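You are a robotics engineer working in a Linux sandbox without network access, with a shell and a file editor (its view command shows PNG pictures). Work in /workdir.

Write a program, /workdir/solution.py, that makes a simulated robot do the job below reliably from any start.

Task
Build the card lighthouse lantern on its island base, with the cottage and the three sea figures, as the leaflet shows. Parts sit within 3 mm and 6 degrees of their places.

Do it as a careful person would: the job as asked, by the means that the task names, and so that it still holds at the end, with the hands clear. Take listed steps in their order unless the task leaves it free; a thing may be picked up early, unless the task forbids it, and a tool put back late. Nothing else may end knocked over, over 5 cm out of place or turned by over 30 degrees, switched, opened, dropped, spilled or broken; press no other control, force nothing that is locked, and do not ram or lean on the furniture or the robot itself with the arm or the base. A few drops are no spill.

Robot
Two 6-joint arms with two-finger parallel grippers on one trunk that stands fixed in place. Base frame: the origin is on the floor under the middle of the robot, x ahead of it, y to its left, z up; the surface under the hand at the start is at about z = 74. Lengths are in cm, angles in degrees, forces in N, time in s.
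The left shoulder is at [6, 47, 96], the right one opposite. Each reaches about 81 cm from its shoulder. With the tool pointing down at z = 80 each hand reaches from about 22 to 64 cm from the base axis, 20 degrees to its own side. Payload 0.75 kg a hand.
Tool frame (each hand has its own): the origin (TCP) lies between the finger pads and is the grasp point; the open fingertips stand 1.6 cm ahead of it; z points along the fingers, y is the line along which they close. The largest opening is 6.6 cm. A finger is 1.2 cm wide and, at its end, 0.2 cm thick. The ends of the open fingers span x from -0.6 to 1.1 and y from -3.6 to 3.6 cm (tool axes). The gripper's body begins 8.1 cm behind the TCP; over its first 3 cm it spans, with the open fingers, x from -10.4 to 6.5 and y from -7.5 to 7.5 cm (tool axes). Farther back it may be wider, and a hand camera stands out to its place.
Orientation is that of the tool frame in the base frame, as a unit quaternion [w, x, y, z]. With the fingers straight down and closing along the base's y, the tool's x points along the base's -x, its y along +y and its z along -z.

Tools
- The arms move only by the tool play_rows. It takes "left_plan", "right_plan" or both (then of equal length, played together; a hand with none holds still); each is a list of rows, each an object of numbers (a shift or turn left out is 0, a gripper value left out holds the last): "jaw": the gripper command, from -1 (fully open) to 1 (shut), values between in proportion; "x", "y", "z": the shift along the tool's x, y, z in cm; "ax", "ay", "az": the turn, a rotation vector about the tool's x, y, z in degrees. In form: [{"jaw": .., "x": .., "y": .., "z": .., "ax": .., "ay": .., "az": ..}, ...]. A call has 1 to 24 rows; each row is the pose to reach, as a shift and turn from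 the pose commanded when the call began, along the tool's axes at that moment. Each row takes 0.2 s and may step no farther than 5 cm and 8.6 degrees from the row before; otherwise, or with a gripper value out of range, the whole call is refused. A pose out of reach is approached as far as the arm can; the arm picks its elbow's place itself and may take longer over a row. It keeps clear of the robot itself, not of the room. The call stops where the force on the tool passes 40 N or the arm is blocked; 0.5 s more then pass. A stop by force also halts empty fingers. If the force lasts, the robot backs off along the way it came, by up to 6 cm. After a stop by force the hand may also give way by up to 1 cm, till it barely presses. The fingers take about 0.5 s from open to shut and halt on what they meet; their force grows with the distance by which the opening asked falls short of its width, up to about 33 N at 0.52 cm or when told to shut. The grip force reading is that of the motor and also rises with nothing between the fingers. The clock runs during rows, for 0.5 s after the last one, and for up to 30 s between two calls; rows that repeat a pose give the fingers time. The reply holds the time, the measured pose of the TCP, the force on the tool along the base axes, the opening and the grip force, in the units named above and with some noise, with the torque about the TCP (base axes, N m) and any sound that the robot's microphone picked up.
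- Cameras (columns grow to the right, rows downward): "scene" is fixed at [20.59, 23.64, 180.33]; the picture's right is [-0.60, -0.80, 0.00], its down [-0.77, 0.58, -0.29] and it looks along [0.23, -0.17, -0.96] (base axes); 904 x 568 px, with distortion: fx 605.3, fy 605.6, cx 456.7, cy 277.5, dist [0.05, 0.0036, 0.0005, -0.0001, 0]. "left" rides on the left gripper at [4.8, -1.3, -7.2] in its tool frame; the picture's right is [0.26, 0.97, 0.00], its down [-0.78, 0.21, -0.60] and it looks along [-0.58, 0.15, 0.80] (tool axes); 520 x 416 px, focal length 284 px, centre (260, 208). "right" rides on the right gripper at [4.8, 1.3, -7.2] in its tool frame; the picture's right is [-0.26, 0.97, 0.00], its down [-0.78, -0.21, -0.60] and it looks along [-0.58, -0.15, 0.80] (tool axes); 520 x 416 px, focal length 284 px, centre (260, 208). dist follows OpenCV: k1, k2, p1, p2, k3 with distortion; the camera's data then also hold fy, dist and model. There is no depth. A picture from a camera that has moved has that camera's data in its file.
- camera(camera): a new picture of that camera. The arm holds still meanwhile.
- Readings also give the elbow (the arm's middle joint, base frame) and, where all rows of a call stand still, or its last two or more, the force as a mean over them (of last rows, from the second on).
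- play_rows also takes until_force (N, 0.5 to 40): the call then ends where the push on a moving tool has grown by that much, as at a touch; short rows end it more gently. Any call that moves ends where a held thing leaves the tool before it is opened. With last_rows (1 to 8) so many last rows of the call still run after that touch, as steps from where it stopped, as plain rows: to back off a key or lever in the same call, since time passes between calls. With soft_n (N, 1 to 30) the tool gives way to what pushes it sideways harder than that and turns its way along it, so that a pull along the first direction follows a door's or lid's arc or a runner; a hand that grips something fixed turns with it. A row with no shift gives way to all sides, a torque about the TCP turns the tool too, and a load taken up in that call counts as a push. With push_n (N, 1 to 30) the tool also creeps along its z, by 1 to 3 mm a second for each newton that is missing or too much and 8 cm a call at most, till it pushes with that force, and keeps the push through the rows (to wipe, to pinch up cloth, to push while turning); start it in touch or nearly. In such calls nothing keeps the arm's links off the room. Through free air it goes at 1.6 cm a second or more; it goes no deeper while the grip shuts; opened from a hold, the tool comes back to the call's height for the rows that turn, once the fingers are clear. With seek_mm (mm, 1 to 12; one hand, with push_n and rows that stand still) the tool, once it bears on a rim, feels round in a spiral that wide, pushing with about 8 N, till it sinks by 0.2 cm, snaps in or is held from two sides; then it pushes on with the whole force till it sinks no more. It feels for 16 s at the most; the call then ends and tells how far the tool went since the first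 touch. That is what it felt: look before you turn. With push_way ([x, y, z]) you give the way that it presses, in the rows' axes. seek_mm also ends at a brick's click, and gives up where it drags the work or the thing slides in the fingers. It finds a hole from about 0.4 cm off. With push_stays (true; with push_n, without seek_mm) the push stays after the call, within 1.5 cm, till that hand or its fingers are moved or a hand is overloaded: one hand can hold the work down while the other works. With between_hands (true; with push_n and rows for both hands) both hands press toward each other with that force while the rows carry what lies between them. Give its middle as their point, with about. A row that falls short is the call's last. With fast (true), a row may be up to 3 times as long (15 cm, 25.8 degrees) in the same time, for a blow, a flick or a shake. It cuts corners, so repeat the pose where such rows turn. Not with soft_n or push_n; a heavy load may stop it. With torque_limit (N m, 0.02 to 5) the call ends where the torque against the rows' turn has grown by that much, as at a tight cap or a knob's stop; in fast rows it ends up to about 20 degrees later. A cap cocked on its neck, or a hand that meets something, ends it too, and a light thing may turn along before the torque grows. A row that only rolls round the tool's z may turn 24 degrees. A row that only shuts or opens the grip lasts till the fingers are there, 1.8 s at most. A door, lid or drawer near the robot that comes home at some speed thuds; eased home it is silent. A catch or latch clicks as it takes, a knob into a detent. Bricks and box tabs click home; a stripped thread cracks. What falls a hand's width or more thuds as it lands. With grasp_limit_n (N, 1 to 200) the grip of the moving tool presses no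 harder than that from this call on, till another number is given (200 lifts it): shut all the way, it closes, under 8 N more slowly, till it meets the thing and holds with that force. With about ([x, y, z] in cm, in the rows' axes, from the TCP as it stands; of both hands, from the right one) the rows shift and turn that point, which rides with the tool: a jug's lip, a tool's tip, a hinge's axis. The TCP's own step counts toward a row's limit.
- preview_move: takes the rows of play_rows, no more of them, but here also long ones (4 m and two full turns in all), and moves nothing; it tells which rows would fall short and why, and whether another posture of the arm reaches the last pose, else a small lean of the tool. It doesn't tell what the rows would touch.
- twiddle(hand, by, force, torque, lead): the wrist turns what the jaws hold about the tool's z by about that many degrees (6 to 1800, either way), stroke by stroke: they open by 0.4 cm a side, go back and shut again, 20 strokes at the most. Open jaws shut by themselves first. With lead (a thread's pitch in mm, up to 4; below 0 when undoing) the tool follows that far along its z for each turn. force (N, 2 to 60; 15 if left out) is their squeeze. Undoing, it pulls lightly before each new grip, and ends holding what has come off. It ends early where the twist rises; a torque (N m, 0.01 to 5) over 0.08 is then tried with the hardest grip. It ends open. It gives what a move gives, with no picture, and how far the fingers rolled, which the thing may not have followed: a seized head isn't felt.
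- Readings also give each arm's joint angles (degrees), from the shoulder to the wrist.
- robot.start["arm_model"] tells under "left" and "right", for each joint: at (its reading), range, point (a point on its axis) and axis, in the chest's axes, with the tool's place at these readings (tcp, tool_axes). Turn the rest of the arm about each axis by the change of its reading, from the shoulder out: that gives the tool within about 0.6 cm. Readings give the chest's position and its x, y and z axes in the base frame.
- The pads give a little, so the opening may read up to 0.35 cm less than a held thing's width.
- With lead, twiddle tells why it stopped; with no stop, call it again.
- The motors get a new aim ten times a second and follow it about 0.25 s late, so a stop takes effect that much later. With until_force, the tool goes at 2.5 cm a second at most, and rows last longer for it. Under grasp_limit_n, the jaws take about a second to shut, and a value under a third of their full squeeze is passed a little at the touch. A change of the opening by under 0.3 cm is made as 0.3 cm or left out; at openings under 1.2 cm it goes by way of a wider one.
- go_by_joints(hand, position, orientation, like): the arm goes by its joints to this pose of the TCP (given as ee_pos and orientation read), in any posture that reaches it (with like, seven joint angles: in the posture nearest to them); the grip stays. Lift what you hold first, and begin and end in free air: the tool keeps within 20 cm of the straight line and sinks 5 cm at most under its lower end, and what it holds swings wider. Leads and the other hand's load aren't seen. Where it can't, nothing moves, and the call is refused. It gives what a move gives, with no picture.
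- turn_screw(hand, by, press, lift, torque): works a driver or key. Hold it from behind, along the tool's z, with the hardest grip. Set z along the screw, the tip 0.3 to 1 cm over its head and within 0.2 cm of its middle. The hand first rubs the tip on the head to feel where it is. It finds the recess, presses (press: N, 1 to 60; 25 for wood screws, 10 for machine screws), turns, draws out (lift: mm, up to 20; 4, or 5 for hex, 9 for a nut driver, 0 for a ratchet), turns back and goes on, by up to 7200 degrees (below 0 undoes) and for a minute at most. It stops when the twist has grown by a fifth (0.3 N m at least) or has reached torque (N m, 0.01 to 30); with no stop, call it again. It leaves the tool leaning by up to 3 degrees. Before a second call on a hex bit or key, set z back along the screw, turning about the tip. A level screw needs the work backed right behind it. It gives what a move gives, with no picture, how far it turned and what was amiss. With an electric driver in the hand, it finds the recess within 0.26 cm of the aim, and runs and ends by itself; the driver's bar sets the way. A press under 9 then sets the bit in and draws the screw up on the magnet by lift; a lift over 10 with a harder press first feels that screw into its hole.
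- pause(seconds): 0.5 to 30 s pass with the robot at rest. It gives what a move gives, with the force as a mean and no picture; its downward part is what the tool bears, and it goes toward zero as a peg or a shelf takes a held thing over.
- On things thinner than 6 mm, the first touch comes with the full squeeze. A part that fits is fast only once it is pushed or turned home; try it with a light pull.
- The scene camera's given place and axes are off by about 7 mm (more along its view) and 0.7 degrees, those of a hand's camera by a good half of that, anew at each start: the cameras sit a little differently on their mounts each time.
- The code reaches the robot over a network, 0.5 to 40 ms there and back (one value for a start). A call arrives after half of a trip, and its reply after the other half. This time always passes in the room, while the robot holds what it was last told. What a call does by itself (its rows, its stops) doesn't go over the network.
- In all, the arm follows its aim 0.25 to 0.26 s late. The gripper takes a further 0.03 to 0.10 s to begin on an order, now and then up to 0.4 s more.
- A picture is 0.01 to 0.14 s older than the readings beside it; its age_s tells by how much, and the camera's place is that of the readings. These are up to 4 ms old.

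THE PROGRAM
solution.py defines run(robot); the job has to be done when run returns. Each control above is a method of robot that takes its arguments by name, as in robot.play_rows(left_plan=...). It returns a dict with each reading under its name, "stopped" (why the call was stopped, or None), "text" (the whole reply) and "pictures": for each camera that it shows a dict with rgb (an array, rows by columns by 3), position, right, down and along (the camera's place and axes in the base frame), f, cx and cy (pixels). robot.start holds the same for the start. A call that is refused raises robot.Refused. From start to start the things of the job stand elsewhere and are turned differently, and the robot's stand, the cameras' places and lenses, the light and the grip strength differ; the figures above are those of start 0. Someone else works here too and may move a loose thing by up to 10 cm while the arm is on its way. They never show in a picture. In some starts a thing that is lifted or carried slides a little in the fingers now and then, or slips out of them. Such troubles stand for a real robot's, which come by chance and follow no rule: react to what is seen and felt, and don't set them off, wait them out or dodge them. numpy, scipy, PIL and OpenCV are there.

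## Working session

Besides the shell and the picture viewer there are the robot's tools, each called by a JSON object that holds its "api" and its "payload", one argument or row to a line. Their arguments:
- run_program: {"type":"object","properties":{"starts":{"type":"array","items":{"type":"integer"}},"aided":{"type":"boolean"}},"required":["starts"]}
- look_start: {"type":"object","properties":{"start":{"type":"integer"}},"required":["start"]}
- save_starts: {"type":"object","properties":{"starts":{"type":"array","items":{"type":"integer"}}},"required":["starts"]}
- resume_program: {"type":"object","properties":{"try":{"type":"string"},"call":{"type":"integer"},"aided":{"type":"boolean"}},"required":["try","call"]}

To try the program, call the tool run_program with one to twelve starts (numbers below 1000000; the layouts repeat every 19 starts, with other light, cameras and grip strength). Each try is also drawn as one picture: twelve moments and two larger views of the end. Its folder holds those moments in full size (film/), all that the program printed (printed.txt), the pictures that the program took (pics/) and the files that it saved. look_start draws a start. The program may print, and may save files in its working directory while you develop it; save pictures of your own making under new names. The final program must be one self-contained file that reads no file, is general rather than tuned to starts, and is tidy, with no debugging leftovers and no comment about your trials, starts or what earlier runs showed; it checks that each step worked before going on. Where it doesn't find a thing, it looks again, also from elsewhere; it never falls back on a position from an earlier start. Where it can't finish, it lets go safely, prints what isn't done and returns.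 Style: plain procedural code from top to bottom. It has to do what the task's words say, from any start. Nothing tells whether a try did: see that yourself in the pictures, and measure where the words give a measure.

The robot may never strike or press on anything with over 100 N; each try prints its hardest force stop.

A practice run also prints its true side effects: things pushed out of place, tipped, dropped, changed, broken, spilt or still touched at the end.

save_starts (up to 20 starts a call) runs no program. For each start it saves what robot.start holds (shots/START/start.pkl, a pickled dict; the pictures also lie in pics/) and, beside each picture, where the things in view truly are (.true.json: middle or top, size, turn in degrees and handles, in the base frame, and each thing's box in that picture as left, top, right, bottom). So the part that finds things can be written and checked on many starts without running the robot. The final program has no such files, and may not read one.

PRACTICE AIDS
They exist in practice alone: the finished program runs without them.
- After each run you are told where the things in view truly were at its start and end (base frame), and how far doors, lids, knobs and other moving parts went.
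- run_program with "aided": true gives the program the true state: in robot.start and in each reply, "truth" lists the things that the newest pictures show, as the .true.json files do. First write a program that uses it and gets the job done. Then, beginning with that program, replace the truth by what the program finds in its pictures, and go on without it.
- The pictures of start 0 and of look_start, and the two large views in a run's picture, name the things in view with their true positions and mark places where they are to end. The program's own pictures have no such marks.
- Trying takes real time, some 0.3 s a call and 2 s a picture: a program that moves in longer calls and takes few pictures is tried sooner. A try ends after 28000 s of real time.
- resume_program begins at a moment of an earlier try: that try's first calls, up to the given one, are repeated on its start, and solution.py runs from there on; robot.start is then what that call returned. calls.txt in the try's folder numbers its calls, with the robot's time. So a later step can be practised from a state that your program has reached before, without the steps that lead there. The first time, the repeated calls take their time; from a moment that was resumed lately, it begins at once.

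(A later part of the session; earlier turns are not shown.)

```bash
cd /workdir/dev; cat p2_vision.py p3_arm.py
```

```text
# ---------------------------------------------------------------- fitting shapes to pictures

OPPONENT = np.array([[1, -1, 0], [.5, .5, -1], [.2, .2, .2]], np.float32).T
PROFILE = np.arange(-3.75, 4, .5)
WINDOW = np.exp(-.5 * (PROFILE / 2.4) ** 2) / np.exp(-.5 * (PROFILE / 2.4) ** 2).sum()
SHADOWS = inv(.35 ** 2 + .25 ** 2 * np.eye(4))
SCATTER = np.random.default_rng(0).standard_normal((1200, 6))


def body(shape, T, name=None):
    return dict(shape=shape, pose=T, name=name)


def view_of(picture):
    """A picture as an ideal pinhole view, with the camera's pose as it is read."""
    image = picture['rgb']
    centre = np.array([picture['cx'], picture['cy']]) - .5
    f = picture['f']
    if 'dist' in picture:
        given = np.array([[f, 0, centre[0]], [0, picture['fy'], centre[1]], [0, 0, 1]])
        ideal = np.array([[f, 0, centre[0]], [0, f, centre[1]], [0, 0, 1]])
        image = cv2.undistort(image, given, np.array(picture['dist'], float), None, ideal)
    T = pose(picture['position'])
    T[:3, :3] = Rotation.from_matrix(np.array([picture[k] for k in ('right', 'down', 'along')]).T).as_matrix()
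    return dict(image=image.astype(np.float32), f=f, centre=centre, pose=T, gain=np.ones(3, np.float32))


def project(view, points):
    """Pixels and depths of points."""
    P = apply(inv(view['pose']), points)
    return P[..., :2] / np.maximum(P[..., 2:], .05) * view['f'] + view['centre'], P[..., 2]


def rays_at(view, pixels):
    slopes = (pixels - view['centre']) / view['f']
    return np.concatenate([slopes, np.ones_like(slopes[..., :1])], -1) @ view['pose'][:3, :3].T


def in_frame(view, pixels, margin):
    return ((pixels > margin) & (pixels < np.array(view['image'].shape[1::-1]) - 1 - margin)).all(-1)


def sample(image, pixels):
    grid = pixels.reshape(-1, pixels.shape[-2], 2).astype(np.float32)
    found = cv2.remap(image, grid, None, cv2.INTER_LINEAR, borderMode=cv2.BORDER_REPLICATE)
    return found.reshape(pixels.shape[:-1] + image.shape[2:])


def cast(view, pixels, bodies):
    """What the bodies would show at these pixels: depth, colour, paint and the body's number."""
    rays = rays_at(view, pixels).reshape(-1, 3)
    near, shade = np.full(len(rays), 1e-3), np.ones(len(rays), np.float32)
    paint, owner = np.zeros(len(rays), int), np.full(len(rays), -1)
    for k, b in enumerate(bodies):
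        shape, R = b['shape'], b['pose'][:3, :3]
        eye, local = (view['pose'][:3, 3] - b['pose'][:3, 3]) @ R, rays @ R
        to = shape['centre'] - eye
        close = np.flatnonzero(unit(local) @ to >= np.sqrt(to @ to - shape['radius'] ** 2)
                               if norm(to) > shape['radius'] else near)
        if not len(close):
            continue
        V = shape['tris'] - eye
        dual = np.cross(V[:, [1, 2, 0]], V[:, [2, 0, 1]])
        dual = (dual / ((dual[:, 0] * V[:, 0]).sum(1) + 1e-12)[:, None, None]).astype(np.float32)
        u, v, w = (local[close].astype(np.float32) @ dual[:, i].T for i in range(3))
        hits = (u + v + w) * (np.minimum(np.minimum(u, v), w) >= 0)
        holes = shape['paint'] == PAINT_NAMES.index('hole')
        if holes.any():
            skin = np.ptp(shape['tris'][:, :, 2], axis=1) + abs(shape['tris'][:, 0, 2] - DECK) < .02
            hits[np.ix_(hits[:, holes].any(1), skin)] = 0
        face = hits.argmax(1)
        hit = hits[np.arange(len(face)), face]
        nearer = hit > near[close]
        close, face = close[nearer], face[nearer]
        upward = shape['normals'] @ R[2] * -np.sign((shape['normals'] * V[:, 0]).sum(1))
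        near[close], paint[close], owner[close] = hit[nearer], shape['paint'][face], k
        shade[close] = np.maximum(.64 + .36 * upward[face], .45)
    colour = np.minimum(COLOURS[paint] * shade[:, None] * view['gain'], 250)
    size = pixels.shape[:-1]
    return (1 / near).reshape(size), colour.reshape(size + (3,)), paint.reshape(size), owner.reshape(size)


def expose(view, bodies):
    """Take the picture's brightness and colour cast from the large known surfaces in it."""
    height, width = view['image'].shape[:2]
    pixels = np.stack(np.meshgrid(np.arange(6, width, 12.), np.arange(6, height, 12.)), -1)
    view['gain'] = np.ones(3, np.float32)
    _, colour, paint, _ = cast(view, pixels, bodies)
    seen = sample(cv2.blur(view['image'], (5, 5)), pixels)
    ratio = np.log((seen + 4) / (colour + 4))
    known = np.isin(paint, [PAINT_NAMES.index(p) for p in ('table', 'mat', 'sea', 'sand', 'tan', 'red', 'white')])
    known &= (np.ptp(ratio, axis=-1) < .35) & (ratio.mean(-1) > -.8) & (seen.max(-1) < 252)
    if known.sum() > 12:
        view['gain'] = np.exp(np.median(ratio[known], axis=0)).astype(np.float32)


def outline(view, movers, others, cell, span):
    """Points on the movers' visible edges, with the colours expected across each of them."""
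    eye, points, tangents = view['pose'][:3, 3], [], []
    for b in movers:
        shape = b['shape']
        E = shape['edges'] - apply(inv(b['pose']), eye)
        plane = np.cross(E[:, 0], E[:, 1])
        shown = (shape['sharp'] | ((plane * E[:, 2]).sum(1) * (plane * E[:, 3]).sum(1) > 0))[shape['edge_of']]
        points.append(apply(b['pose'], shape['points'][shown]))
        tangents.append(unit(E[:, 1] - E[:, 0])[shape['edge_of'][shown]] @ b['pose'][:3, :3].T)
    points, tangents = np.vstack(points), np.vstack(tangents)
    pixels, depth = project(view, points)
    along = project(view, points + .01 * tangents)[0] - pixels
    normals = unit(along)[:, ::-1] * [1, -1]
    keep = np.flatnonzero(in_frame(view, pixels, 4) & (depth > 1.5) & (norm(along, axis=1) * depth > .002 * view['f']))
    slant = np.round(np.arctan2(normals[keep, 1], normals[keep, 0]) * 4 / np.pi) % 4
    lane = np.round((pixels[keep] * normals[keep] * np.sign(normals[keep] @ [1, .41])[:, None]).sum(1) / 1.5) % 3
    cells = np.c_[pixels[keep] // cell, slant, lane] @ [1, 1e3, 1e6, 1e7]
    keep = keep[np.unique(cells, return_index=True)[1]]
    bodies = movers + others
    reach, colour, _, _ = cast(view, pixels[keep, None] + normals[keep, None] * [[-.25], [.25]], bodies)
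    keep = keep[(reach.max(1) > depth[keep] - .06) & (norm(colour[:, 0] - colour[:, 1], axis=1) > 12)]
    keep = keep[np.linspace(0, len(keep) - 1, min(len(keep), 450)).astype(int)]
    reach, colour, _, owner = cast(view, pixels[keep, None] + normals[keep, None] * span[:, None], bodies)
    free = ~((owner >= len(movers)) & (reach < depth[keep, None] - .5)).any(1)
    keep = keep[free]
    return points[keep], pixels[keep], normals[keep], colour[free]


def flow(view, points, pivot):
    """How the points' pixels move with a small shift and turn about the pivot (points x 2 x 6)."""
    P = apply(inv(view['pose']), points)
    D = view['pose'][:3, :3].T
    lens = (D[None, :2] - P[:, :2, None] / P[:, 2:, None] * D[None, 2:]) * view['f'] / P[:, 2:, None]
    return np.concatenate([lens, np.radians(np.cross((points - pivot)[:, None], lens))], 2)


def tint(colours):
    """Colour coordinates that shading changes little."""
    return np.log(colours + 12) @ (OPPONENT * np.float32([1, 1, .5]))


def search(view, movers, others, pivot, mean, spread):
    """Try many motions of the movers, drawn from a Gaussian, for the colours on both sides of their edges."""
    points, pixels, normals, colour = outline(view, movers, others, 6, np.array([-2., 2.]))
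    wanted = tint(colour)
    useful = np.flatnonzero(norm(wanted[:, 0] - wanted[:, 1], axis=1) > .1)
    if len(useful) < 8:
        return mean
    useful = useful[np.linspace(0, len(useful) - 1, min(len(useful), 160)).astype(int)]
    points, normals, wanted = points[useful], normals[useful], wanted[useful]
    J = np.einsum('ni,nij->nj', normals, flow(view, points, pivot))
    seen = tint(cv2.GaussianBlur(view['image'], (0, 0), 1))
    start, prior, best = mean, inv(spread), mean
    for _ in range(5):
        width = np.clip(.5 * np.sqrt(np.median(((J @ spread) * J).sum(1))), 2, 6)
        tries = np.vstack([best, mean + SCATTER @ np.linalg.cholesky(spread).T])
        turns = Rotation.from_rotvec(np.radians(tries[:, 3:])).as_matrix()
        at = project(view, (points - pivot) @ turns.transpose(0, 2, 1) + pivot + tries[:, None, :3])[0]
        left, right = sample(seen, at - width * normals), sample(seen, at + width * normals)
        miss = [((side - wanted[:, i]) ** 2).sum(-1) for i, side in enumerate((left, right))]
        jump = wanted[:, 1] - wanted[:, 0]
        contrast = np.clip(((right - left) * jump).sum(-1) / (jump ** 2).sum(-1), 0, 1)
        score = (contrast * (np.exp(-miss[0] / .05) + np.exp(-miss[1] / .05))).mean(1) / 2
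        score -= .002 * (((tries - start) @ prior) * (tries - start)).sum(1)
        elite = tries[np.argsort(-score)[:25]]
        best, mean, spread = elite[0], elite[:12].mean(0), .8 * np.cov(elite.T) + .08 * spread
    return best


def match(view, pixels, normals, colour, reach):
    """How well the picture agrees with the expected colours, for shifts across each edge.

    Light and shadow are unknown, so each stretch of one colour may be brighter or darker than expected.
    """
    shifts = np.arange(-reach, reach + .1, .5)
    across = np.arange(PROFILE[0] - reach, PROFILE[-1] + reach + .1, .5)
    line = pixels[:, None] + normals[:, None] * across[:, None]
    sideways = normals[:, None, ::-1] * [1, -1]
    seen = sum(sample(view['image'], line + k * sideways) for k in (-1.2, 0, 1.2)) / 3
    seen = sliding_window_view(seen, len(PROFILE), axis=1).swapaxes(2, 3)
    stretch = np.cumsum(norm(np.diff(colour, axis=1, prepend=colour[:, :1]), axis=2) > 10, 1)
    stretch = np.clip(stretch - stretch[:, 7:8] + 1, 0, 3)[:, None] == np.arange(4)[:, None]
    parts = gaussian_filter1d(colour[:, None] * stretch[..., None], 1.7, axis=2, mode='nearest')
    plain = parts.sum(1, keepdims=True)
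    A, miss = [(c @ OPPONENT * np.sqrt(WINDOW)[:, None]).reshape(*c.shape[:2], -1)
               / (.05 * (WINDOW @ plain).mean(-1, keepdims=True) + 1) for c in (parts, seen - plain)]
    light = np.linalg.solve(A @ A.swapaxes(1, 2) + SHADOWS, A @ miss.swapaxes(1, 2)).swapaxes(1, 2)
    wanted = np.einsum('nsk,nkpc->nspc', np.maximum(1 + light, .1), parts)
    (seen_mean, seen), (wanted_mean, wanted), (_, plain) = [
        (WINDOW @ c, (c - (WINDOW @ c)[:, :, None]) @ OPPONENT / ((WINDOW @ c).mean(-1) + 15)[..., None, None])
        for c in (seen, wanted, plain)]
    seen_size, wanted_size, plain_size = (np.sqrt((c ** 2).sum(-1) @ WINDOW) for c in (seen, wanted, plain))
    likeness = np.maximum((seen * wanted).sum(-1) @ WINDOW / (seen_size * wanted_size + 1e-6), 0)
    strength = np.minimum(np.minimum(seen_size / (.45 * plain_size + .015), 2.4 * wanted_size / (seen_size + 1e-6)), 1)
    same = np.exp(-((tint(seen_mean) - tint(wanted_mean)) ** 2).sum(-1) / .06 - ((light @ SHADOWS) * light).sum(-1) / 10)
    return shifts, likeness ** 3 * seen_size, likeness ** 4 * strength * same, np.minimum(plain_size[:, 0] / .12, 1)


def edge_offsets(view, movers, others, reach, cell):
    """For points on the movers' edges: how far off the edge lies in the picture, and how sure that is."""
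    points, pixels, normals, colour = outline(view, movers, others, cell, PROFILE)
    if len(points) < 4:
        return points[:0], normals[:0], np.zeros(0), np.zeros(0), np.zeros(0)
    shifts, height, grade, worth = match(view, pixels, normals, colour, reach)
    peak = (height[:, 1:-1] >= height[:, :-2]) & (height[:, 1:-1] > height[:, 2:])
    rated = peak * grade[:, 1:-1]
    k, rows = (rated * np.exp(-.5 * (shifts[1:-1] / reach) ** 2)).argmax(1), np.arange(len(points))
    a, b, c = height[rows, k], height[rows, k + 1], height[rows, k + 2]
    offsets = shifts[k + 1] + .25 * np.clip((c - a) / (2 * b - a - c + 1e-9), -1, 1)
    return points, normals, offsets, rated[rows, k], worth


def fit(view, movers, others, pivot, spread, coarse=True):
    """The rigid motion of the movers that fits them to the picture, given its expected covariance.

    Returns the motion as a pose and as shift and turn about the pivot, its covariance, the share of
    the expected edges that was found, and their number.
    """
    def shifted(step):
        M = pose(pivot + step[:3], step[3:]) @ pose(-pivot)
        return M, [dict(b, pose=M @ b['pose']) for b in movers]

    step, prior = np.zeros(6), inv(spread)
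    if coarse:
        step = search(view, movers, others, pivot, step, spread)
    information, share, count = prior, 0., 0
    cell = np.clip(movers[0]['shape']['radius'] * view['f'] / max(norm(pivot - view['pose'][:3, 3]), 1) / 12, 2.5, 6)
    for reach, slack in ((7, 3), (4, 1.5), (2.5, .8), (2, .7))[0 if coarse else 1:]:
        points, normals, offsets, grade, worth = edge_offsets(view, shifted(step)[1], others, reach, cell)
        if len(points) < 4:
            break
        J = np.einsum('ni,nij->nj', normals, flow(view, points, pivot + step[:3]))
        change = np.zeros(6)
        for scale in np.geomspace(reach, slack, 6):
            weight = grade * worth / (1 + ((offsets - J @ change) / scale) ** 2) ** 2
            information = J.T @ (J * weight[:, None]) + prior
            change = np.linalg.solve(information, J.T @ (weight * offsets) - prior @ step)
        step = np.r_[step[:3] + change[:3], turn_of(pose(turn=change[3:]) @ pose(turn=step[3:]))]
        found = (grade > .3) & (abs(offsets - J @ change) < 1.2)
        share, count = worth @ found / (worth.sum() + 1e-9), int(found.sum())
    return dict(motion=shifted(step)[0], step=step, spread=inv(information), share=share, count=count)


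def spread_of(shift, turn):
    return np.diag(np.r_[np.broadcast_to(shift, 3), np.broadcast_to(turn, 3)] ** 2.)


# ---------------------------------------------------------------- the arms

LINKS = ((0, 0, 0), (0, 0, 0), (5.95, 0, 30), (0, 0, 30), (0, 0, 0), (0, 0, 0))
AXES = (Z, Y, Y, Z, Y, Z)
WRIST = 19.98
LOWEST = np.array([-120, -60, 27, -150, 12, -170])
HIGHEST = np.array([120, 68, 165, 150, 122, 170])
SAG = np.array([0, -1.6, -.45, 0, 0, 0])
FRICTION = np.array([.14, 1.22, .36, .12, .12, .12])
LEAST = np.array([.35, .6, .7, .7, .7, .7])
WIDEST = 6.6

hands, things, world = {}, {}, {}


def give_up(reason):
    raise RuntimeError(reason)


def other(hand):
    return hands['left' if hand['side'] == 'right' else 'right']


def chain(hand, q):
    """The tool's pose at these joint angles, and how it moves with each of them."""
    T, joints = pose(hand['shoulder']), []
    for link, axis, turn in zip(LINKS, AXES, q):
        T = T @ pose(link, turn * axis)
        joints.append((T[:3, :3] @ axis, T[:3, 3]))
    T = T @ pose(WRIST * Z)
    axes, points = np.array(joints).swapaxes(0, 1)
    return T, np.c_[np.radians(np.cross(axes, T[:3, 3] - points)), axes].T


def posture(hand, T):
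    """The joint angles, elbow up, for a pose of the tool."""
    wrist = T[:3, 3] - WRIST * T[:3, 2] - hand['shoulder']
    span, upper, fore = norm(wrist), norm(LINKS[2]), norm(LINKS[3])
    first, second = (np.degrees(np.arccos(min(1, (a * a + span * span - b * b) / (2 * a * span))))
                     for a, b in ((upper, fore), (fore, upper)))
    slope = heading((wrist[2], norm(wrist[:2])))
    lift = slope - first - heading(LINKS[2][::-2])
    R = (pose(turn=heading(wrist) * Z) @ pose(turn=(slope + second) * Y))[:3, :3].T @ T[:3, :3]
    return np.array([heading(wrist), lift, slope + second - lift, heading(R[:, 2]),
                     heading((R[2, 2], norm(R[:2, 2]))), heading((-R[2, 0], R[2, 1]))])


def strain(q):
    """How awkward a posture is; infinite where it can't be taken."""
    room = np.minimum(q - LOWEST, HIGHEST - q)
    if room.min() < 0:
        return np.inf
    return (np.maximum(1 - room / [30, 12, 40, 60, 25, 25], 0) ** 2).sum() + (q[3] / 150) ** 2


def misreading(hand, q):
    """How the tool's true pose departs from its reading with each of the arm's unknown errors."""
    T, J = chain(hand, q)
    return np.c_[J, np.r_[T[:3, :3], np.zeros((3, 3))], np.eye(6, 3), np.eye(6)]


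def true_tool(hand, q):
    return nudged(chain(hand, q)[0], misreading(hand, q) @ hand['error'])


def posture_for(hand, T):
    """The joint readings at which the tool truly has this pose."""
    q = posture(hand, T)
    for _ in range(2):
        q = posture(hand, nudged(T, -misreading(hand, q) @ hand['error']))
    return q


def refresh():
    """Bring the tools, and what they hold, in line with the readings and the errors known so far."""
    for hand in hands.values():
        hand['tool'] = true_tool(hand, hand['q'])
        if hand['load']:
            things[hand['load']]['pose'] = hand['tool'] @ hand['grip']


def take_readings(reply):
    """The joint angles as read, improved by the finer reading of the tool's pose."""
    for side, hand in hands.items():
        q = np.delete(reply[side + '_joint angles'], 2) * hand['signs']
        w, *vector = reply[side + '_orientation']
        T = pose(reply[side + '_ee_pos'], np.degrees(Rotation.from_quat([*vector, w]).as_rotvec()))
        reached, J = chain(hand, q)
        q += J.T @ np.linalg.solve(J @ J.T + spread_of(.25, 1.6), gap(T, reached))
        hand.update(q=q, opening=reply[side + '_opening'])
    refresh()


def record(hand, command, reply):
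    """Note where a move has left the arm. After a stop its commanded pose is no longer known."""
    take_readings(reply)
    hand['command'] = None if reply['stopped'] else command
    if reply['stopped']:
        note('STOPPED', hand['side'], reply['text'])  #DBG
        give_up(f"the {hand['side']} hand was stopped: {reply['stopped']}")


def glide(hand, command):
    """One even move of all joints, which also makes the commanded pose known."""
    T = chain(hand, command)[0]
    record(hand, command, world['robot'].go_by_joints(
        hand=hand['side'], position=T[:3, 3].tolist(), like=np.insert(command * hand['signs'], 2, 0).tolist(),
        orientation=np.roll(Rotation.from_matrix(T[:3, :3]).as_quat(), 1).tolist()))


def play(hand, commands, **options):
    """Send joint commands as rows, which count from the pose last commanded."""
    for first in range(0, len(commands), 24):
        batch, origin = commands[first:first + 24], inv(chain(hand, hand['command'])[0])
        steps = [origin @ chain(hand, command)[0] for command in batch]
        rows = [dict(zip(('x', 'y', 'z', 'ax', 'ay', 'az', 'jaw'), map(float, (*T[:3, 3], *turn_of(T), hand['jaw']))))
                for T in steps]
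        record(hand, batch[-1], world['robot'].play_rows(**{hand['side'] + '_plan': rows}, **options))


def between(hand, start, end, shift, turn):
    """Postures on the way from one to another, at most so far apart."""
    J = [chain(hand, start + (end - start) * share)[1] @ (end - start) for share in (0, .5, 1)]
    count = int(max(max(norm(j[:3]) / shift, norm(j[3:]) / turn) for j in J)) + 1
    return list(np.linspace(start, end, count + 1)[1:])


def drive(hand, path, pace=3.5):
    """Go through postures. Each joint's command leads it by the friction that it has to overcome."""
    commands, before, way = [hand['command']], hand['q'], np.zeros(6)
    for q in path:
        for point in between(hand, before, q, pace, 2.2 * pace):
            way = np.where(abs(q - before) > .15, np.sign(q - before), way)
            commands += between(hand, commands[-1], point + hand['sag'] + way * FRICTION, 4.5, 7.9)
        before = q
    play(hand, commands[1:])


def astray(hand, T, focus):
    """The way, along its own axes, that a frame on the tool has yet to go until the tool is at pose T."""
    return (inv(hand['tool'] @ focus) @ T @ focus)[:3, 3]


def come_in(hand, T, way=Z, length=1.5):
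    """Back off with all joints and come to a pose in one move, which repeats closely in spite of friction."""
    goal, near, back = (posture_for(hand, pose(distance * way) @ T) for distance in (0, 1.5, length))
    side = np.sign(near - goal + .3 * LEAST)
    back = goal + side * np.maximum(side * (back - goal), LEAST)
    glide(hand, back + hand['sag'] + np.sign(back - hand['q']) * FRICTION)
    glide(hand, goal + hand['sag'] - side * FRICTION)
    return goal - hand['q']


def steer(hand, T, focus, tolerance, way=Z):
    """Come in to a pose, adding a share of each miss to the commands, until a frame on the tool is within tolerance."""
    for gain in (.8, .6, .5, .4, .4, .4):
        hand['sag'] = np.clip(hand['sag'] + gain * come_in(hand, T, way), SAG - 2, SAG + 2)
        note('   steer', astray(hand, T, focus), hand['sag'] - SAG)  #DBG
        if norm(astray(hand, T, focus) / tolerance) < 1:
            break


def creep(hand, shift, point):
    """Shift a point on the tool along a straight line. Joints with little way to go would stick: others stand in."""
    start = hand['q']
    shares = np.linspace(0, 1, int(norm(shift) / .45) + 2)
    path = np.array([posture_for(hand, pose(share * shift) @ hand['tool']) for share in shares]) - start
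    idle = abs(path[-1]) < np.minimum(LEAST, .5 * abs(path[-1, 1:3]).max())
    idle[[0, 4]] = False
    J = np.diag([1, 1, 1, .05, .05, .05]) @ about(hand['tool'][:3, 3], point) @ chain(hand, start)[1]
    path[:, ~idle] += path[:, idle] @ (np.linalg.pinv(J[:, ~idle]) @ J[:, idle]).T
    path[:, idle] = 0
    commands = start + path + hand['sag'] + np.clip(path[-1] / .06, -1, 1) * FRICTION
    play(hand, between(hand, hand['command'], commands[0], 3, 6) + list(commands[1:]))


def set_jaws(hand, opening, force=200):
    hand['jaw'] = float(np.clip(1 - 2 * opening / WIDEST, -1, 1))
    play(hand, [hand['command']] * (7 if opening == 0 else 3), grasp_limit_n=force)
```

```bash
cd /workdir/dev; cat p4_belief.py p5_plan.py
```

```text
# ---------------------------------------------------------------- what is where

CARDS = ('gable', 'wall', 'whale', 'seahorse', 'boat')
ROUND = ('drum1', 'drum2', 'drum3', 'drum4', 'drum5', 'gallery', 'light', 'glazing', 'dome')
STEPS = ('gable a', 'gable b', 'wall a', 'wall b', 'roof') + ROUND + CARDS[2:]
ARM_DOUBT = np.repeat([1.3, .15, .3, .07, .25], [6, 3, 3, 3, 3])
ROWS = {name: slice(36 + 6 * k, 42 + 6 * k) for k, name in enumerate(('island',) + STEPS)}
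ROWS.update(left=slice(0, 18), right=slice(18, 36))


def kind_of(name):
    return name.split()[0]


def middle(name):
    return apply(things[name]['pose'], things[name]['shape']['centre'])


def believe(name, T, shift, turn):
    """Start afresh with a thing at this pose, uncertain by so much along its own axes."""
    things.setdefault(name, dict(shape=SHAPES[kind_of(name)], name=name))['pose'] = T
    world['spread'][ROWS[name]] = world['spread'][:, ROWS[name]] = 0
    doubt(name, shift, turn)


def doubt(name, shift, turn):
    world['spread'][ROWS[name], ROWS[name]] += spread_of(shift, turn)


def doubt_grip(hand, scale=1):
    """A held part may have slid and turned between the pads, but hardly across them."""
    across = (.025, .6) if kind_of(hand['load']) in CARDS else (.04, 1.5)
    spread = spread_of((.12 * scale, across[0], .12 * scale), (across[1], 2.5 * scale, across[1]))
    H = np.kron(np.eye(2), hand['grip'][:3, :3].T) @ about(CONTACT, hand['grip'][:3, 3])
    world['spread'][ROWS[hand['load']], ROWS[hand['load']]] += H @ spread @ H.T


def ground(points):
    """The height of the table, the mat, the island or the leaning leaflet at these points."""
    if 'island' not in things:
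        return np.full(np.shape(points)[:-1], MAT)
    x, y, _ = np.moveaxis(apply(inv(things['island']['pose']), points), -1, 0)
    height = np.where((MAT_EDGES[0] < x) & (x < MAT_EDGES[1]) & (MAT_EDGES[2] < y) & (y < MAT_EDGES[3]), MAT, TABLE)
    height = height + DECK * ((abs(x) < ISLAND[0]) & (abs(y) < ISLAND[1]))
    slope = np.clip((x - LEAFLET['x']) / LEAFLET['dx'], 0, 1) * (LEAFLET['z1'] - LEAFLET['z0'])
    return height + slope * ((LEAFLET['y0'] < y) & (y < LEAFLET['y1']))


def gripper(T, opening):
    return [body(SHAPES[part + side], T @ pose(sign * opening / 2 * Y))
            for part in ('finger_', 'knuckle_') for side, sign in (('a', 1), ('b', -1))]


def holder_of(kind):
    return 'long_holder' if kind == 'wall' else 'holder'


def holders():
    """The card holders as (kind, pose, the card that stands in it)."""
    return [(holder_of(kind_of(name)), thing['pose'], name) for name, thing in things.items() if thing.get('racked')
            ] + world['empty holders']


def furniture():
    bodies = [body(SHAPES['table'], pose())] + [body(SHAPES[kind], T, name) for kind, T, name in holders()]
    if 'island' in things:
        T = things['island']['pose']
        bodies += [body(SHAPES['mat'], T, 'island'), body(SHAPES['leaflet'], T)]
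    return bodies


def scenery(hand, tool=None):
    """All that this hand's camera may show."""
    far = other(hand)
    return (list(things.values()) + furniture() + gripper(hand['tool'] if tool is None else tool, hand['opening'])
            + gripper(far['tool'], far['opening']) + [body(SHAPES['palm'], far['tool'])])


def find_mount(hand, view):
    """Correct the camera's place on the hand by the outline of the fingers."""
    grey = dict(view, image=np.repeat(view['image'].max(-1, keepdims=True), 3, -1), pose=hand['mount'])
    fingers = gripper(pose(), hand['opening'])
    found = fit(grey, fingers[:2], fingers[2:], hand['mount'][:3, 3], hand['mount_spread'])
    if found['share'] > .6:
        hand['mount'] = inv(found['motion']) @ hand['mount']
        hand['mount_spread'] = found['spread'] + spread_of(.01, .02)
    note('mount', hand['side'], found['share'], found['step'])  #DBG


def snap(hand):
    """Take a picture. The arm's errors change with its posture, so they are less sure than at the last one."""
    view = view_of(world['robot'].camera(camera=hand['side'])['pictures'][hand['side']])
    if hand['opening'] > 6.4 and hand['mount_spread'][0, 0] > .02 ** 2:
        find_mount(hand, view)
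    for arm in hands.values():
        kept = np.r_[np.ones(12), np.full(6, np.exp(-norm(arm['q'] - arm['seen_at']) / 60))]
        rows = ROWS[arm['side']]
        arm['error'] *= kept
        arm['seen_at'] = arm['q']
        world['spread'][rows] *= kept[:, None]
        world['spread'][:, rows] *= kept
        world['spread'][rows, rows] += np.diag((1 - kept ** 2) * ARM_DOUBT ** 2 + np.repeat([0, .012, .04], [12, 3, 3]) ** 2)
    refresh()
    view.update(pose=hand['tool'] @ hand['mount'], hand=hand)
    expose(view, scenery(hand))
    keep(view)  #DBG
    return view


def influence(name, hand, pivot):
    """How each unknown moves a thing, about the pivot, against the camera of a hand."""
    H = np.zeros((6, len(world['spread'])))
    T = things[name]['pose']
    H[:, ROWS[name]] = about(T[:3, 3], pivot) @ np.kron(np.eye(2), T[:3, :3])
    for arm in hands.values():
        share = (arm['load'] == name) - (arm is hand)
        H[:, ROWS[arm['side']]] = share * about(arm['tool'][:3, 3], pivot) @ misreading(arm, arm['q'])
    return H


def correct(change):
    for hand in hands.values():
        hand['error'] += change[ROWS[hand['side']]]
        if hand['load']:
            hand['grip'] = hand['grip'] @ pose(*np.split(change[ROWS[hand['load']]], 2))
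    for name, thing in things.items():
        thing['pose'] = thing['pose'] @ pose(*np.split(change[ROWS[name]], 2))
    refresh()


def learn(H, information, pull, bias):
    """A step of the Kalman filter over all things and both arms, with the measurement in information form."""
    gain = world['spread'] @ H.T @ inv(np.eye(6) + information @ (bias + H @ world['spread'] @ H.T))
    world['spread'] -= gain @ information @ H @ world['spread']
    world['spread'] = (world['spread'] + world['spread'].T) / 2
    correct(gain @ pull)


def pin(name, T, shift, turn):
    """Learn that a thing rests at this pose, give or take so much along its own axes."""
    offset, information = inv(things[name]['pose']) @ T, inv(spread_of(shift, turn))
    learn(np.eye(len(world['spread']))[ROWS[name]], information,
          information @ np.r_[offset[:3, 3], turn_of(offset)], np.zeros((6, 6)))


def sight(view, name, enough=.6):
    """Fit a thing to the picture, and learn from it about the thing and the arms.

    Returns whether it is there, or None if the picture can't show it.
    """
    hand, pivot = view['hand'], middle(name)
    view['pose'] = hand['tool'] @ hand['mount']
    bodies = scenery(hand)
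    movers, others = [b for b in bodies if b['name'] == name], [b for b in bodies if b['name'] != name]
    if len(outline(view, movers, others, 4, PROFILE[::5])[0]) < 14:
        return None
    H = influence(name, hand, pivot)
    expected = H @ world['spread'] @ H.T
    spread = 2.5 * expected + spread_of(.04, .2)
    ray = pivot - view['pose'][:3, 3]
    blur = np.sqrt(np.trace(spread[:3, :3]) + np.trace(spread[3:, 3:]) * np.radians(things[name]['shape']['radius'] / 2) ** 2)
    found = fit(view, movers, others, pivot, spread, blur * view['f'] / norm(ray) > 4)
    note('  sight', hand['side'], name, found['share'], found['count'], found['step'], 'sd', np.sqrt(np.diag(expected)))  #DBG
    if found['share'] < enough or found['count'] < 12:
        return False
    information = inv(found['spread'])
    bias = spread_of(.012, .08 if name == 'island' else .3)
    bias[:3, :3] += np.outer(ray, ray) * (.001 if name == 'island' else .004) ** 2
    learn(H, information - inv(spread), information @ found['step'], bias)
    view['pose'] = hand['tool'] @ hand['mount']
    return True


def look(hand):
    """A picture, with the camera's pose corrected by the island where that shows."""
    view = snap(hand)
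    if 'island' in things:
        sight(view, 'island')
    return view


# ---------------------------------------------------------------- searching

MARKS = dict(sea=('island',), navy=('gallery', 'glazing', 'roof'), red=('drum1', 'drum3', 'drum5', 'dome'),
             gable=('gable',), whale=('whale',), amber=('seahorse',), wall=('wall', 'boat'), white=('drum2', 'drum4'),
             yellow=('light',))
PLAIN = ('table', 'mat', 'tan', 'finger', 'sand')


def patches(view, paint):
    """Places on the bench, the boldest first, where a paint shows that no known thing accounts for."""
    grid = np.stack(np.meshgrid(np.arange(20, 86, .25), np.arange(-58, 62, .25), [MAT + 1.8]), -1)[:, :, 0]
    pixels, depth = project(view, grid)
    near = in_frame(view, pixels, 2) & (depth > 3) & (norm(grid - view['pose'][:3, 3], axis=-1) < 52)
    seen = tint(sample(cv2.GaussianBlur(view['image'], (0, 0), .8), pixels)[near] / view['gain'])
    miss = norm(seen[:, None] - tint(COLOURS[[PAINT_NAMES.index(p) for p in (paint,) + PLAIN]] * .8), axis=-1)
    near[near] = (miss.argmin(1) == 0) & (miss[:, 0] < .12 + .25 * norm(tint(np.float32(PAINT[paint]))[:2]))
    around = np.array([[0, 0], [3, 0], [-3, 0], [0, 3], [0, -3]])
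    shown = cast(view, pixels[near][:, None] + around, scenery(view['hand']))[2]
    near[near] = np.isin(shown, [PAINT_NAMES.index(p) for p in ('table', 'mat', 'wood')]).all(1)
    density = cv2.GaussianBlur(near.astype(np.float32), (0, 0), 16 if paint == 'sea' else 4.5)
    places = []
    while density.max() > .1 and len(places) < 6:
        places.append(grid.reshape(-1, 3)[density.argmax()])
        density[norm(grid - places[-1], axis=-1) < (12 if paint == 'sea' else 4)] = 0
    return places


def attitudes(kind, tumbled):
    """The ways in which a kind of thing may rest: its turn, and how unsure that is."""
    if kind == 'island':
        return [(pose(turn=yaw * Z), (.7, .7, 12)) for yaw in (0, 30, -30)]
    if kind in CARDS:
        return [(pose(turn=turn_of(things['island']['pose'])), (1, 1.5, 5))]
    if kind == 'roof':
        return [(pose(turn=yaw * Z), (4, 4, 12)) for yaw in range(0, 180, 30)]
    if not tumbled:
        return [(pose(), (9, 9, .5))]
    return [(pose(turn=yaw * Z) @ pose(turn=tilt * Y), (12, 12, 16))
            for tilt, count in ((28, 4), (90, 8), (180, 1)) for yaw in np.arange(count) * 360 / count]


def identify(view, kinds, place, tumbled):
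    """The kind of thing, and the pose, that account best for a patch of paint."""
    bodies, best = scenery(view['hand']), (0, None, None)
    for kind in kinds:
        shape = SHAPES[kind]
        for T, turn in attitudes(kind, tumbled):
            floor = MAT if kind == 'island' else ground(place)
            height = shape['centre'][2] * T[2, 2] - apply(T, shape['points'])[:, 2].min()
            ray = place - view['pose'][:3, 3]
            pivot = place + ray * (floor + height - place[2]) / ray[2]
            T = pose(pivot - apply(T, shape['centre'])) @ T
            reach = 3 if kind == 'island' else 1.1
            for spread in (spread_of((reach, reach, .3), turn), spread_of((.3, .3, .25), np.divide(turn, 2))):
                movers = [body(shape, T)] + [body(SHAPES[holder_of(kind)], T)] * (kind in CARDS)
                found = fit(view, movers, bodies, apply(T, shape['centre']), spread)
                T = found['motion'] @ T
                if found['share'] < .25:
                    break
            score = found['share'] * found['count'] / (found['count'] + 10)
            best = max(best, (score, kind, T), key=lambda entry: entry[0])
    note('  identify', place, kinds, tumbled, *best[:2])  #DBG
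    return best


def missing():
    return [name for name in ('island',) + STEPS if name not in things]


def overlaps(kind, T, name):
    """Whether a thing of this kind at pose T would stand in a known one."""
    theirs = apply(things[name]['pose'], things[name]['shape']['points'][::7])
    return norm(theirs[:, :2] - apply(T, SHAPES[kind]['centre'])[:2], axis=1).min() < (2.5 if kind in CARDS else 1)


def discover(view, tumbled=False):
    """Search a picture for the things that are still missing."""
    for paint, kinds in MARKS.items():
        if not any(kind_of(name) in kinds for name in missing()) or (paint != 'sea' and 'island' in missing()):
            continue
        for place in patches(view, paint):
            explained = cast(view, project(view, place[None])[0], list(things.values()))[3][0] >= 0
            if explained or (kinds[0] in CARDS and ground(place) != MAT and place[1] > 0):
                continue
            score, kind, T = identify(view, kinds, place, tumbled and kinds[0] in ROUND)
            if score < .55 or any(overlaps(kind, T, name) for name in things if name != 'island'):
                continue
            names = [name for name in ('island',) + STEPS if kind_of(name) == kind]
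            name = min(names, key=lambda n: things[n]['score'] if n in things else 0)
            if name in things and things[name]['score'] > score - .05:
                continue
            if name == 'island':
                believe(name, pose((*T[:2, 3], MAT), heading(T[:, 0]) * Z), (.7, .7, .01), (.03, .03, 2))
            else:
                believe(name, T, *(((.3, .3, .05), (.5, 1, 2)) if kind in CARDS else (.35, 4)))
            things[name].update(score=score, racked=kind in CARDS)
            sight(view, name)
            if name == 'island':
                expose(view, scenery(view['hand']))
                break


# ---------------------------------------------------------------- planning

def hull(points, margin):
    """A convex piece as the planes of its faces, moved out by a margin, and points along its edges."""
    shell = ConvexHull(points)
    ends = np.array(points)[shell.simplices]
    rims = np.linspace(ends, np.roll(ends, 1, 1), 4, endpoint=False).reshape(-1, 3)
    return np.unique(shell.equations.round(4), axis=0) - [0, 0, 0, margin], np.unique(rims.round(3), axis=0), margin


def box_corners(x0, x1, y0, y1, z0, z1):
    return [(x, y, z) for x in (x0, x1) for y in (y0, y1) for z in (z0, z1)]


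PALM_PIECES = [hull(box_corners(*box), .5) for box in PALM]
FINGER_PIECES = [(sign, hull(np.unique(SHAPES[part + side]['tris'].reshape(-1, 3), axis=0), margin))
                 for part, margin in (('finger_', .05), ('knuckle_', .3)) for side, sign in (('a', 1), ('b', -1))]
SPARSE = {kind: shape['points'][np.unique(np.round(shape['points'] / .35), axis=0, return_index=True)[1]]
          for kind, shape in SHAPES.items()}
BULK = {kind: hull(SPARSE[kind][::3] if kind in ROUND else SPARSE[kind], 0) for kind in ROUND + CARDS + ('roof',)}


def pieces_of(opening, load=None):
    """The gripper, and a load as (kind, grip), as convex pieces in the tool's frame."""
    placed = [(pose(), piece) for piece in PALM_PIECES]
    placed += [(pose(sign * opening / 2 * Y), piece) for sign, piece in FINGER_PIECES]
    if load:
        placed.append((load[1], BULK[load[0]]))
    planes = [piece[0] @ inv(T) for T, piece in placed]
    return dict(planes=np.vstack(planes).astype(np.float32), starts=np.cumsum([0] + [len(p) for p in planes[:-1]]),
                points=np.vstack([apply(T, piece[1]) for T, piece in placed]),
                margins=np.concatenate([np.full(len(piece[1]), piece[2]) for _, piece in placed]))


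def pieces_now(hand):
    return pieces_of(hand['opening'], hand['load'] and (kind_of(hand['load']), hand['grip']))


def clutter(poses):
    """Points on things at these poses and on the card holders."""
    points = [apply(T, SPARSE[kind_of(name)]) for name, T in poses.items() if name != 'island']
    points += [apply(T, SPARSE[kind]) for kind, T, _ in holders()]
    return np.vstack([np.zeros((0, 3))] + points)


def standing(*left_out):
    held = [hand['load'] for hand in hands.values()]
    return {name: thing['pose'] for name, thing in things.items() if name not in left_out and name not in held}


def arm_points(hand, q, pieces):
    """Points on a gripper, its load and the forearm."""
    T = true_tool(hand, q)
    elbow = apply(pose(hand['shoulder'], q[0] * Z) @ pose(turn=q[1] * Y), LINKS[2])
    forearm = np.linspace(elbow, T[:3, 3] - WRIST * T[:3, 2], 12)[:, None] + 3.5 * np.r_[np.eye(3), -np.eye(3)]
    return np.vstack([apply(T, pieces['points']), forearm.reshape(-1, 3)])


def clearance(T, pieces, points):
    """The free distance round the gripper at this pose, up to 3 cm."""
    own = apply(T, pieces['points'])
    room = min(3, (own[:, 2] - ground(own) - pieces['margins']).min())
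    near = points[((points > own.min(0) - 3) & (points < own.max(0) + 3)).all(1)]
    if room > 0 and len(near):
        outside = (pieces['planes'] @ inv(T)).astype(np.float32) @ np.c_[near, np.ones(len(near))].T.astype(np.float32)
        room = min(room, np.maximum.reduceat(outside, pieces['starts']).min())
    return room


def leaning(azimuth, lean):
    """The tool pointing down and leaning towards an azimuth, with its camera behind."""
    return pose(turn=azimuth * Z) @ pose(turn=(180 - lean) * Y)


def raised(T, height):
    return pose(height * Z) @ T


def route(hand, goal):
    """Postures that lead to the goal clear of all things and of the other hand, or None."""
    pieces, far = pieces_now(hand), other(hand)
    points, partner = clutter(standing()), arm_points(far, far['q'], pieces_now(far))

    def room(q):
        T = true_tool(hand, q)
        height = apply(T, pieces['points'])[:, 2].min() - MAT
        return min(clearance(T, pieces, points), clearance(T, pieces, partner) - 1.5, height - 4.5)

    start = hand['q']
    ends = [(chain(hand, q)[0], min(room(q), 1.5) - .25) for q in (start, goal)]

    def free(a, b):
        for q in between(hand, a, b, 1.5, 5)[:-1] + [b]:
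            T = chain(hand, q)[0]
            needed = min(1.3, *(spare + .15 * norm(T[:3, 3] - end[:3, 3]) for end, spare in ends))
            if room(q) < needed:
                return False
        return True

    rng = np.random.default_rng(0)
    up, back = np.array([0, -1, .25, 0, .75, 0]), np.array([0, -1, 1.2, 0, -.2, 0])
    detours = [(0, 0), (4, 0), (0, 8), (9, 0), (6, 10), (16, 0), (0, 22), (14, 14), (25, 10)]
    for k in range(120):
        if k < len(detours):
            shift = detours[k][0] * up + detours[k][1] * back
            vias = [start + shift, goal + shift][:2 * bool(k)]
        else:
            vias = [q + rng.uniform(0, 20) * up + rng.uniform(0, 25) * back + rng.normal(0, 6, 6) for q in (start, goal)]
        path = [np.clip(q, LOWEST, HIGHEST) for q in vias] + [goal]
        if all(free(a, b) for a, b in zip([start] + path, path)):
            return path
    return None


def travel(hand, goal):
    """Move a hand through free air, if need be after the other one has made way."""
    for _ in range(2):
        path = route(hand, goal)
        note('travel', hand['side'], goal, path and len(path))  #DBG
        if path:
            return drive(hand, path)
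        drive(other(hand), route(other(hand), other(hand)['rest']) or [])
    give_up(f"the {hand['side']} hand finds no free way")


def park(hand):
    if norm(hand['q'] - hand['rest']) > 8:
        travel(hand, hand['rest'])


def vantages(hand, target, distances, leans, avoid=np.zeros((0, 3))):
    """Free poses from which the hand's camera has the target between its fingers, with their costs."""
    pieces, points = pieces_of(WIDEST), clutter(standing())
    ray = hand['mount'][:3, :3] @ unit(np.array([0, -.12, 1]))
    options = []
    for azimuth in range(-120, 121, 15):
        for lean in leans:
            for rank, distance in enumerate(distances):
                T = leaning(azimuth, lean)
                T[:3, 3] = target - apply(T, hand['mount'][:3, 3] + distance * ray)
                cost = strain(posture(hand, T)) + .3 * rank
                if cost < 2.5 and clearance(T, pieces, points) > 1.5 and clearance(T, pieces, avoid) > 2.5:
                    options.append((cost, T))
    return sorted(options, key=lambda option: option[0])


def inspect(hand, target, distance, lean=5, nth=0):
    """Take a picture of a place on the bench, or return None if this hand can't."""
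    far = other(hand)
    options = vantages(hand, np.array(target), (distance, distance + 5), (lean, lean + 15),
                       arm_points(far, far['q'], pieces_now(far)))
    if not options:
        return None
    travel(hand, posture_for(hand, options[min(nth, len(options) - 1)][1]))
    return look(hand)


def survey():
    """Look over the bench, from ever new places, until the island and all parts are found."""
    rounds = [(32, 5, 0, ((52, 8), (36, 12), (38, 36), (62, 34))),
              (24, 0, 0, ((52, 18), (34, 6), (34, 28), (46, 42), (62, 6), (66, 28))),
              (26, 20, 3, ((48, 10), (32, 18), (40, 44), (62, 16), (64, 42)))]
    for number, (distance, lean, nth, spots) in enumerate(rounds):
        for hand in hands.values():
            park(other(hand))
            for x, y in spots:
                if not missing():
                    return
                view = inspect(hand, (x, y * np.sign(hand['shoulder'][1]), MAT), distance, lean, nth)
                if view:
                    discover(view)
                    if number:
                        discover(view, tumbled=True)
```

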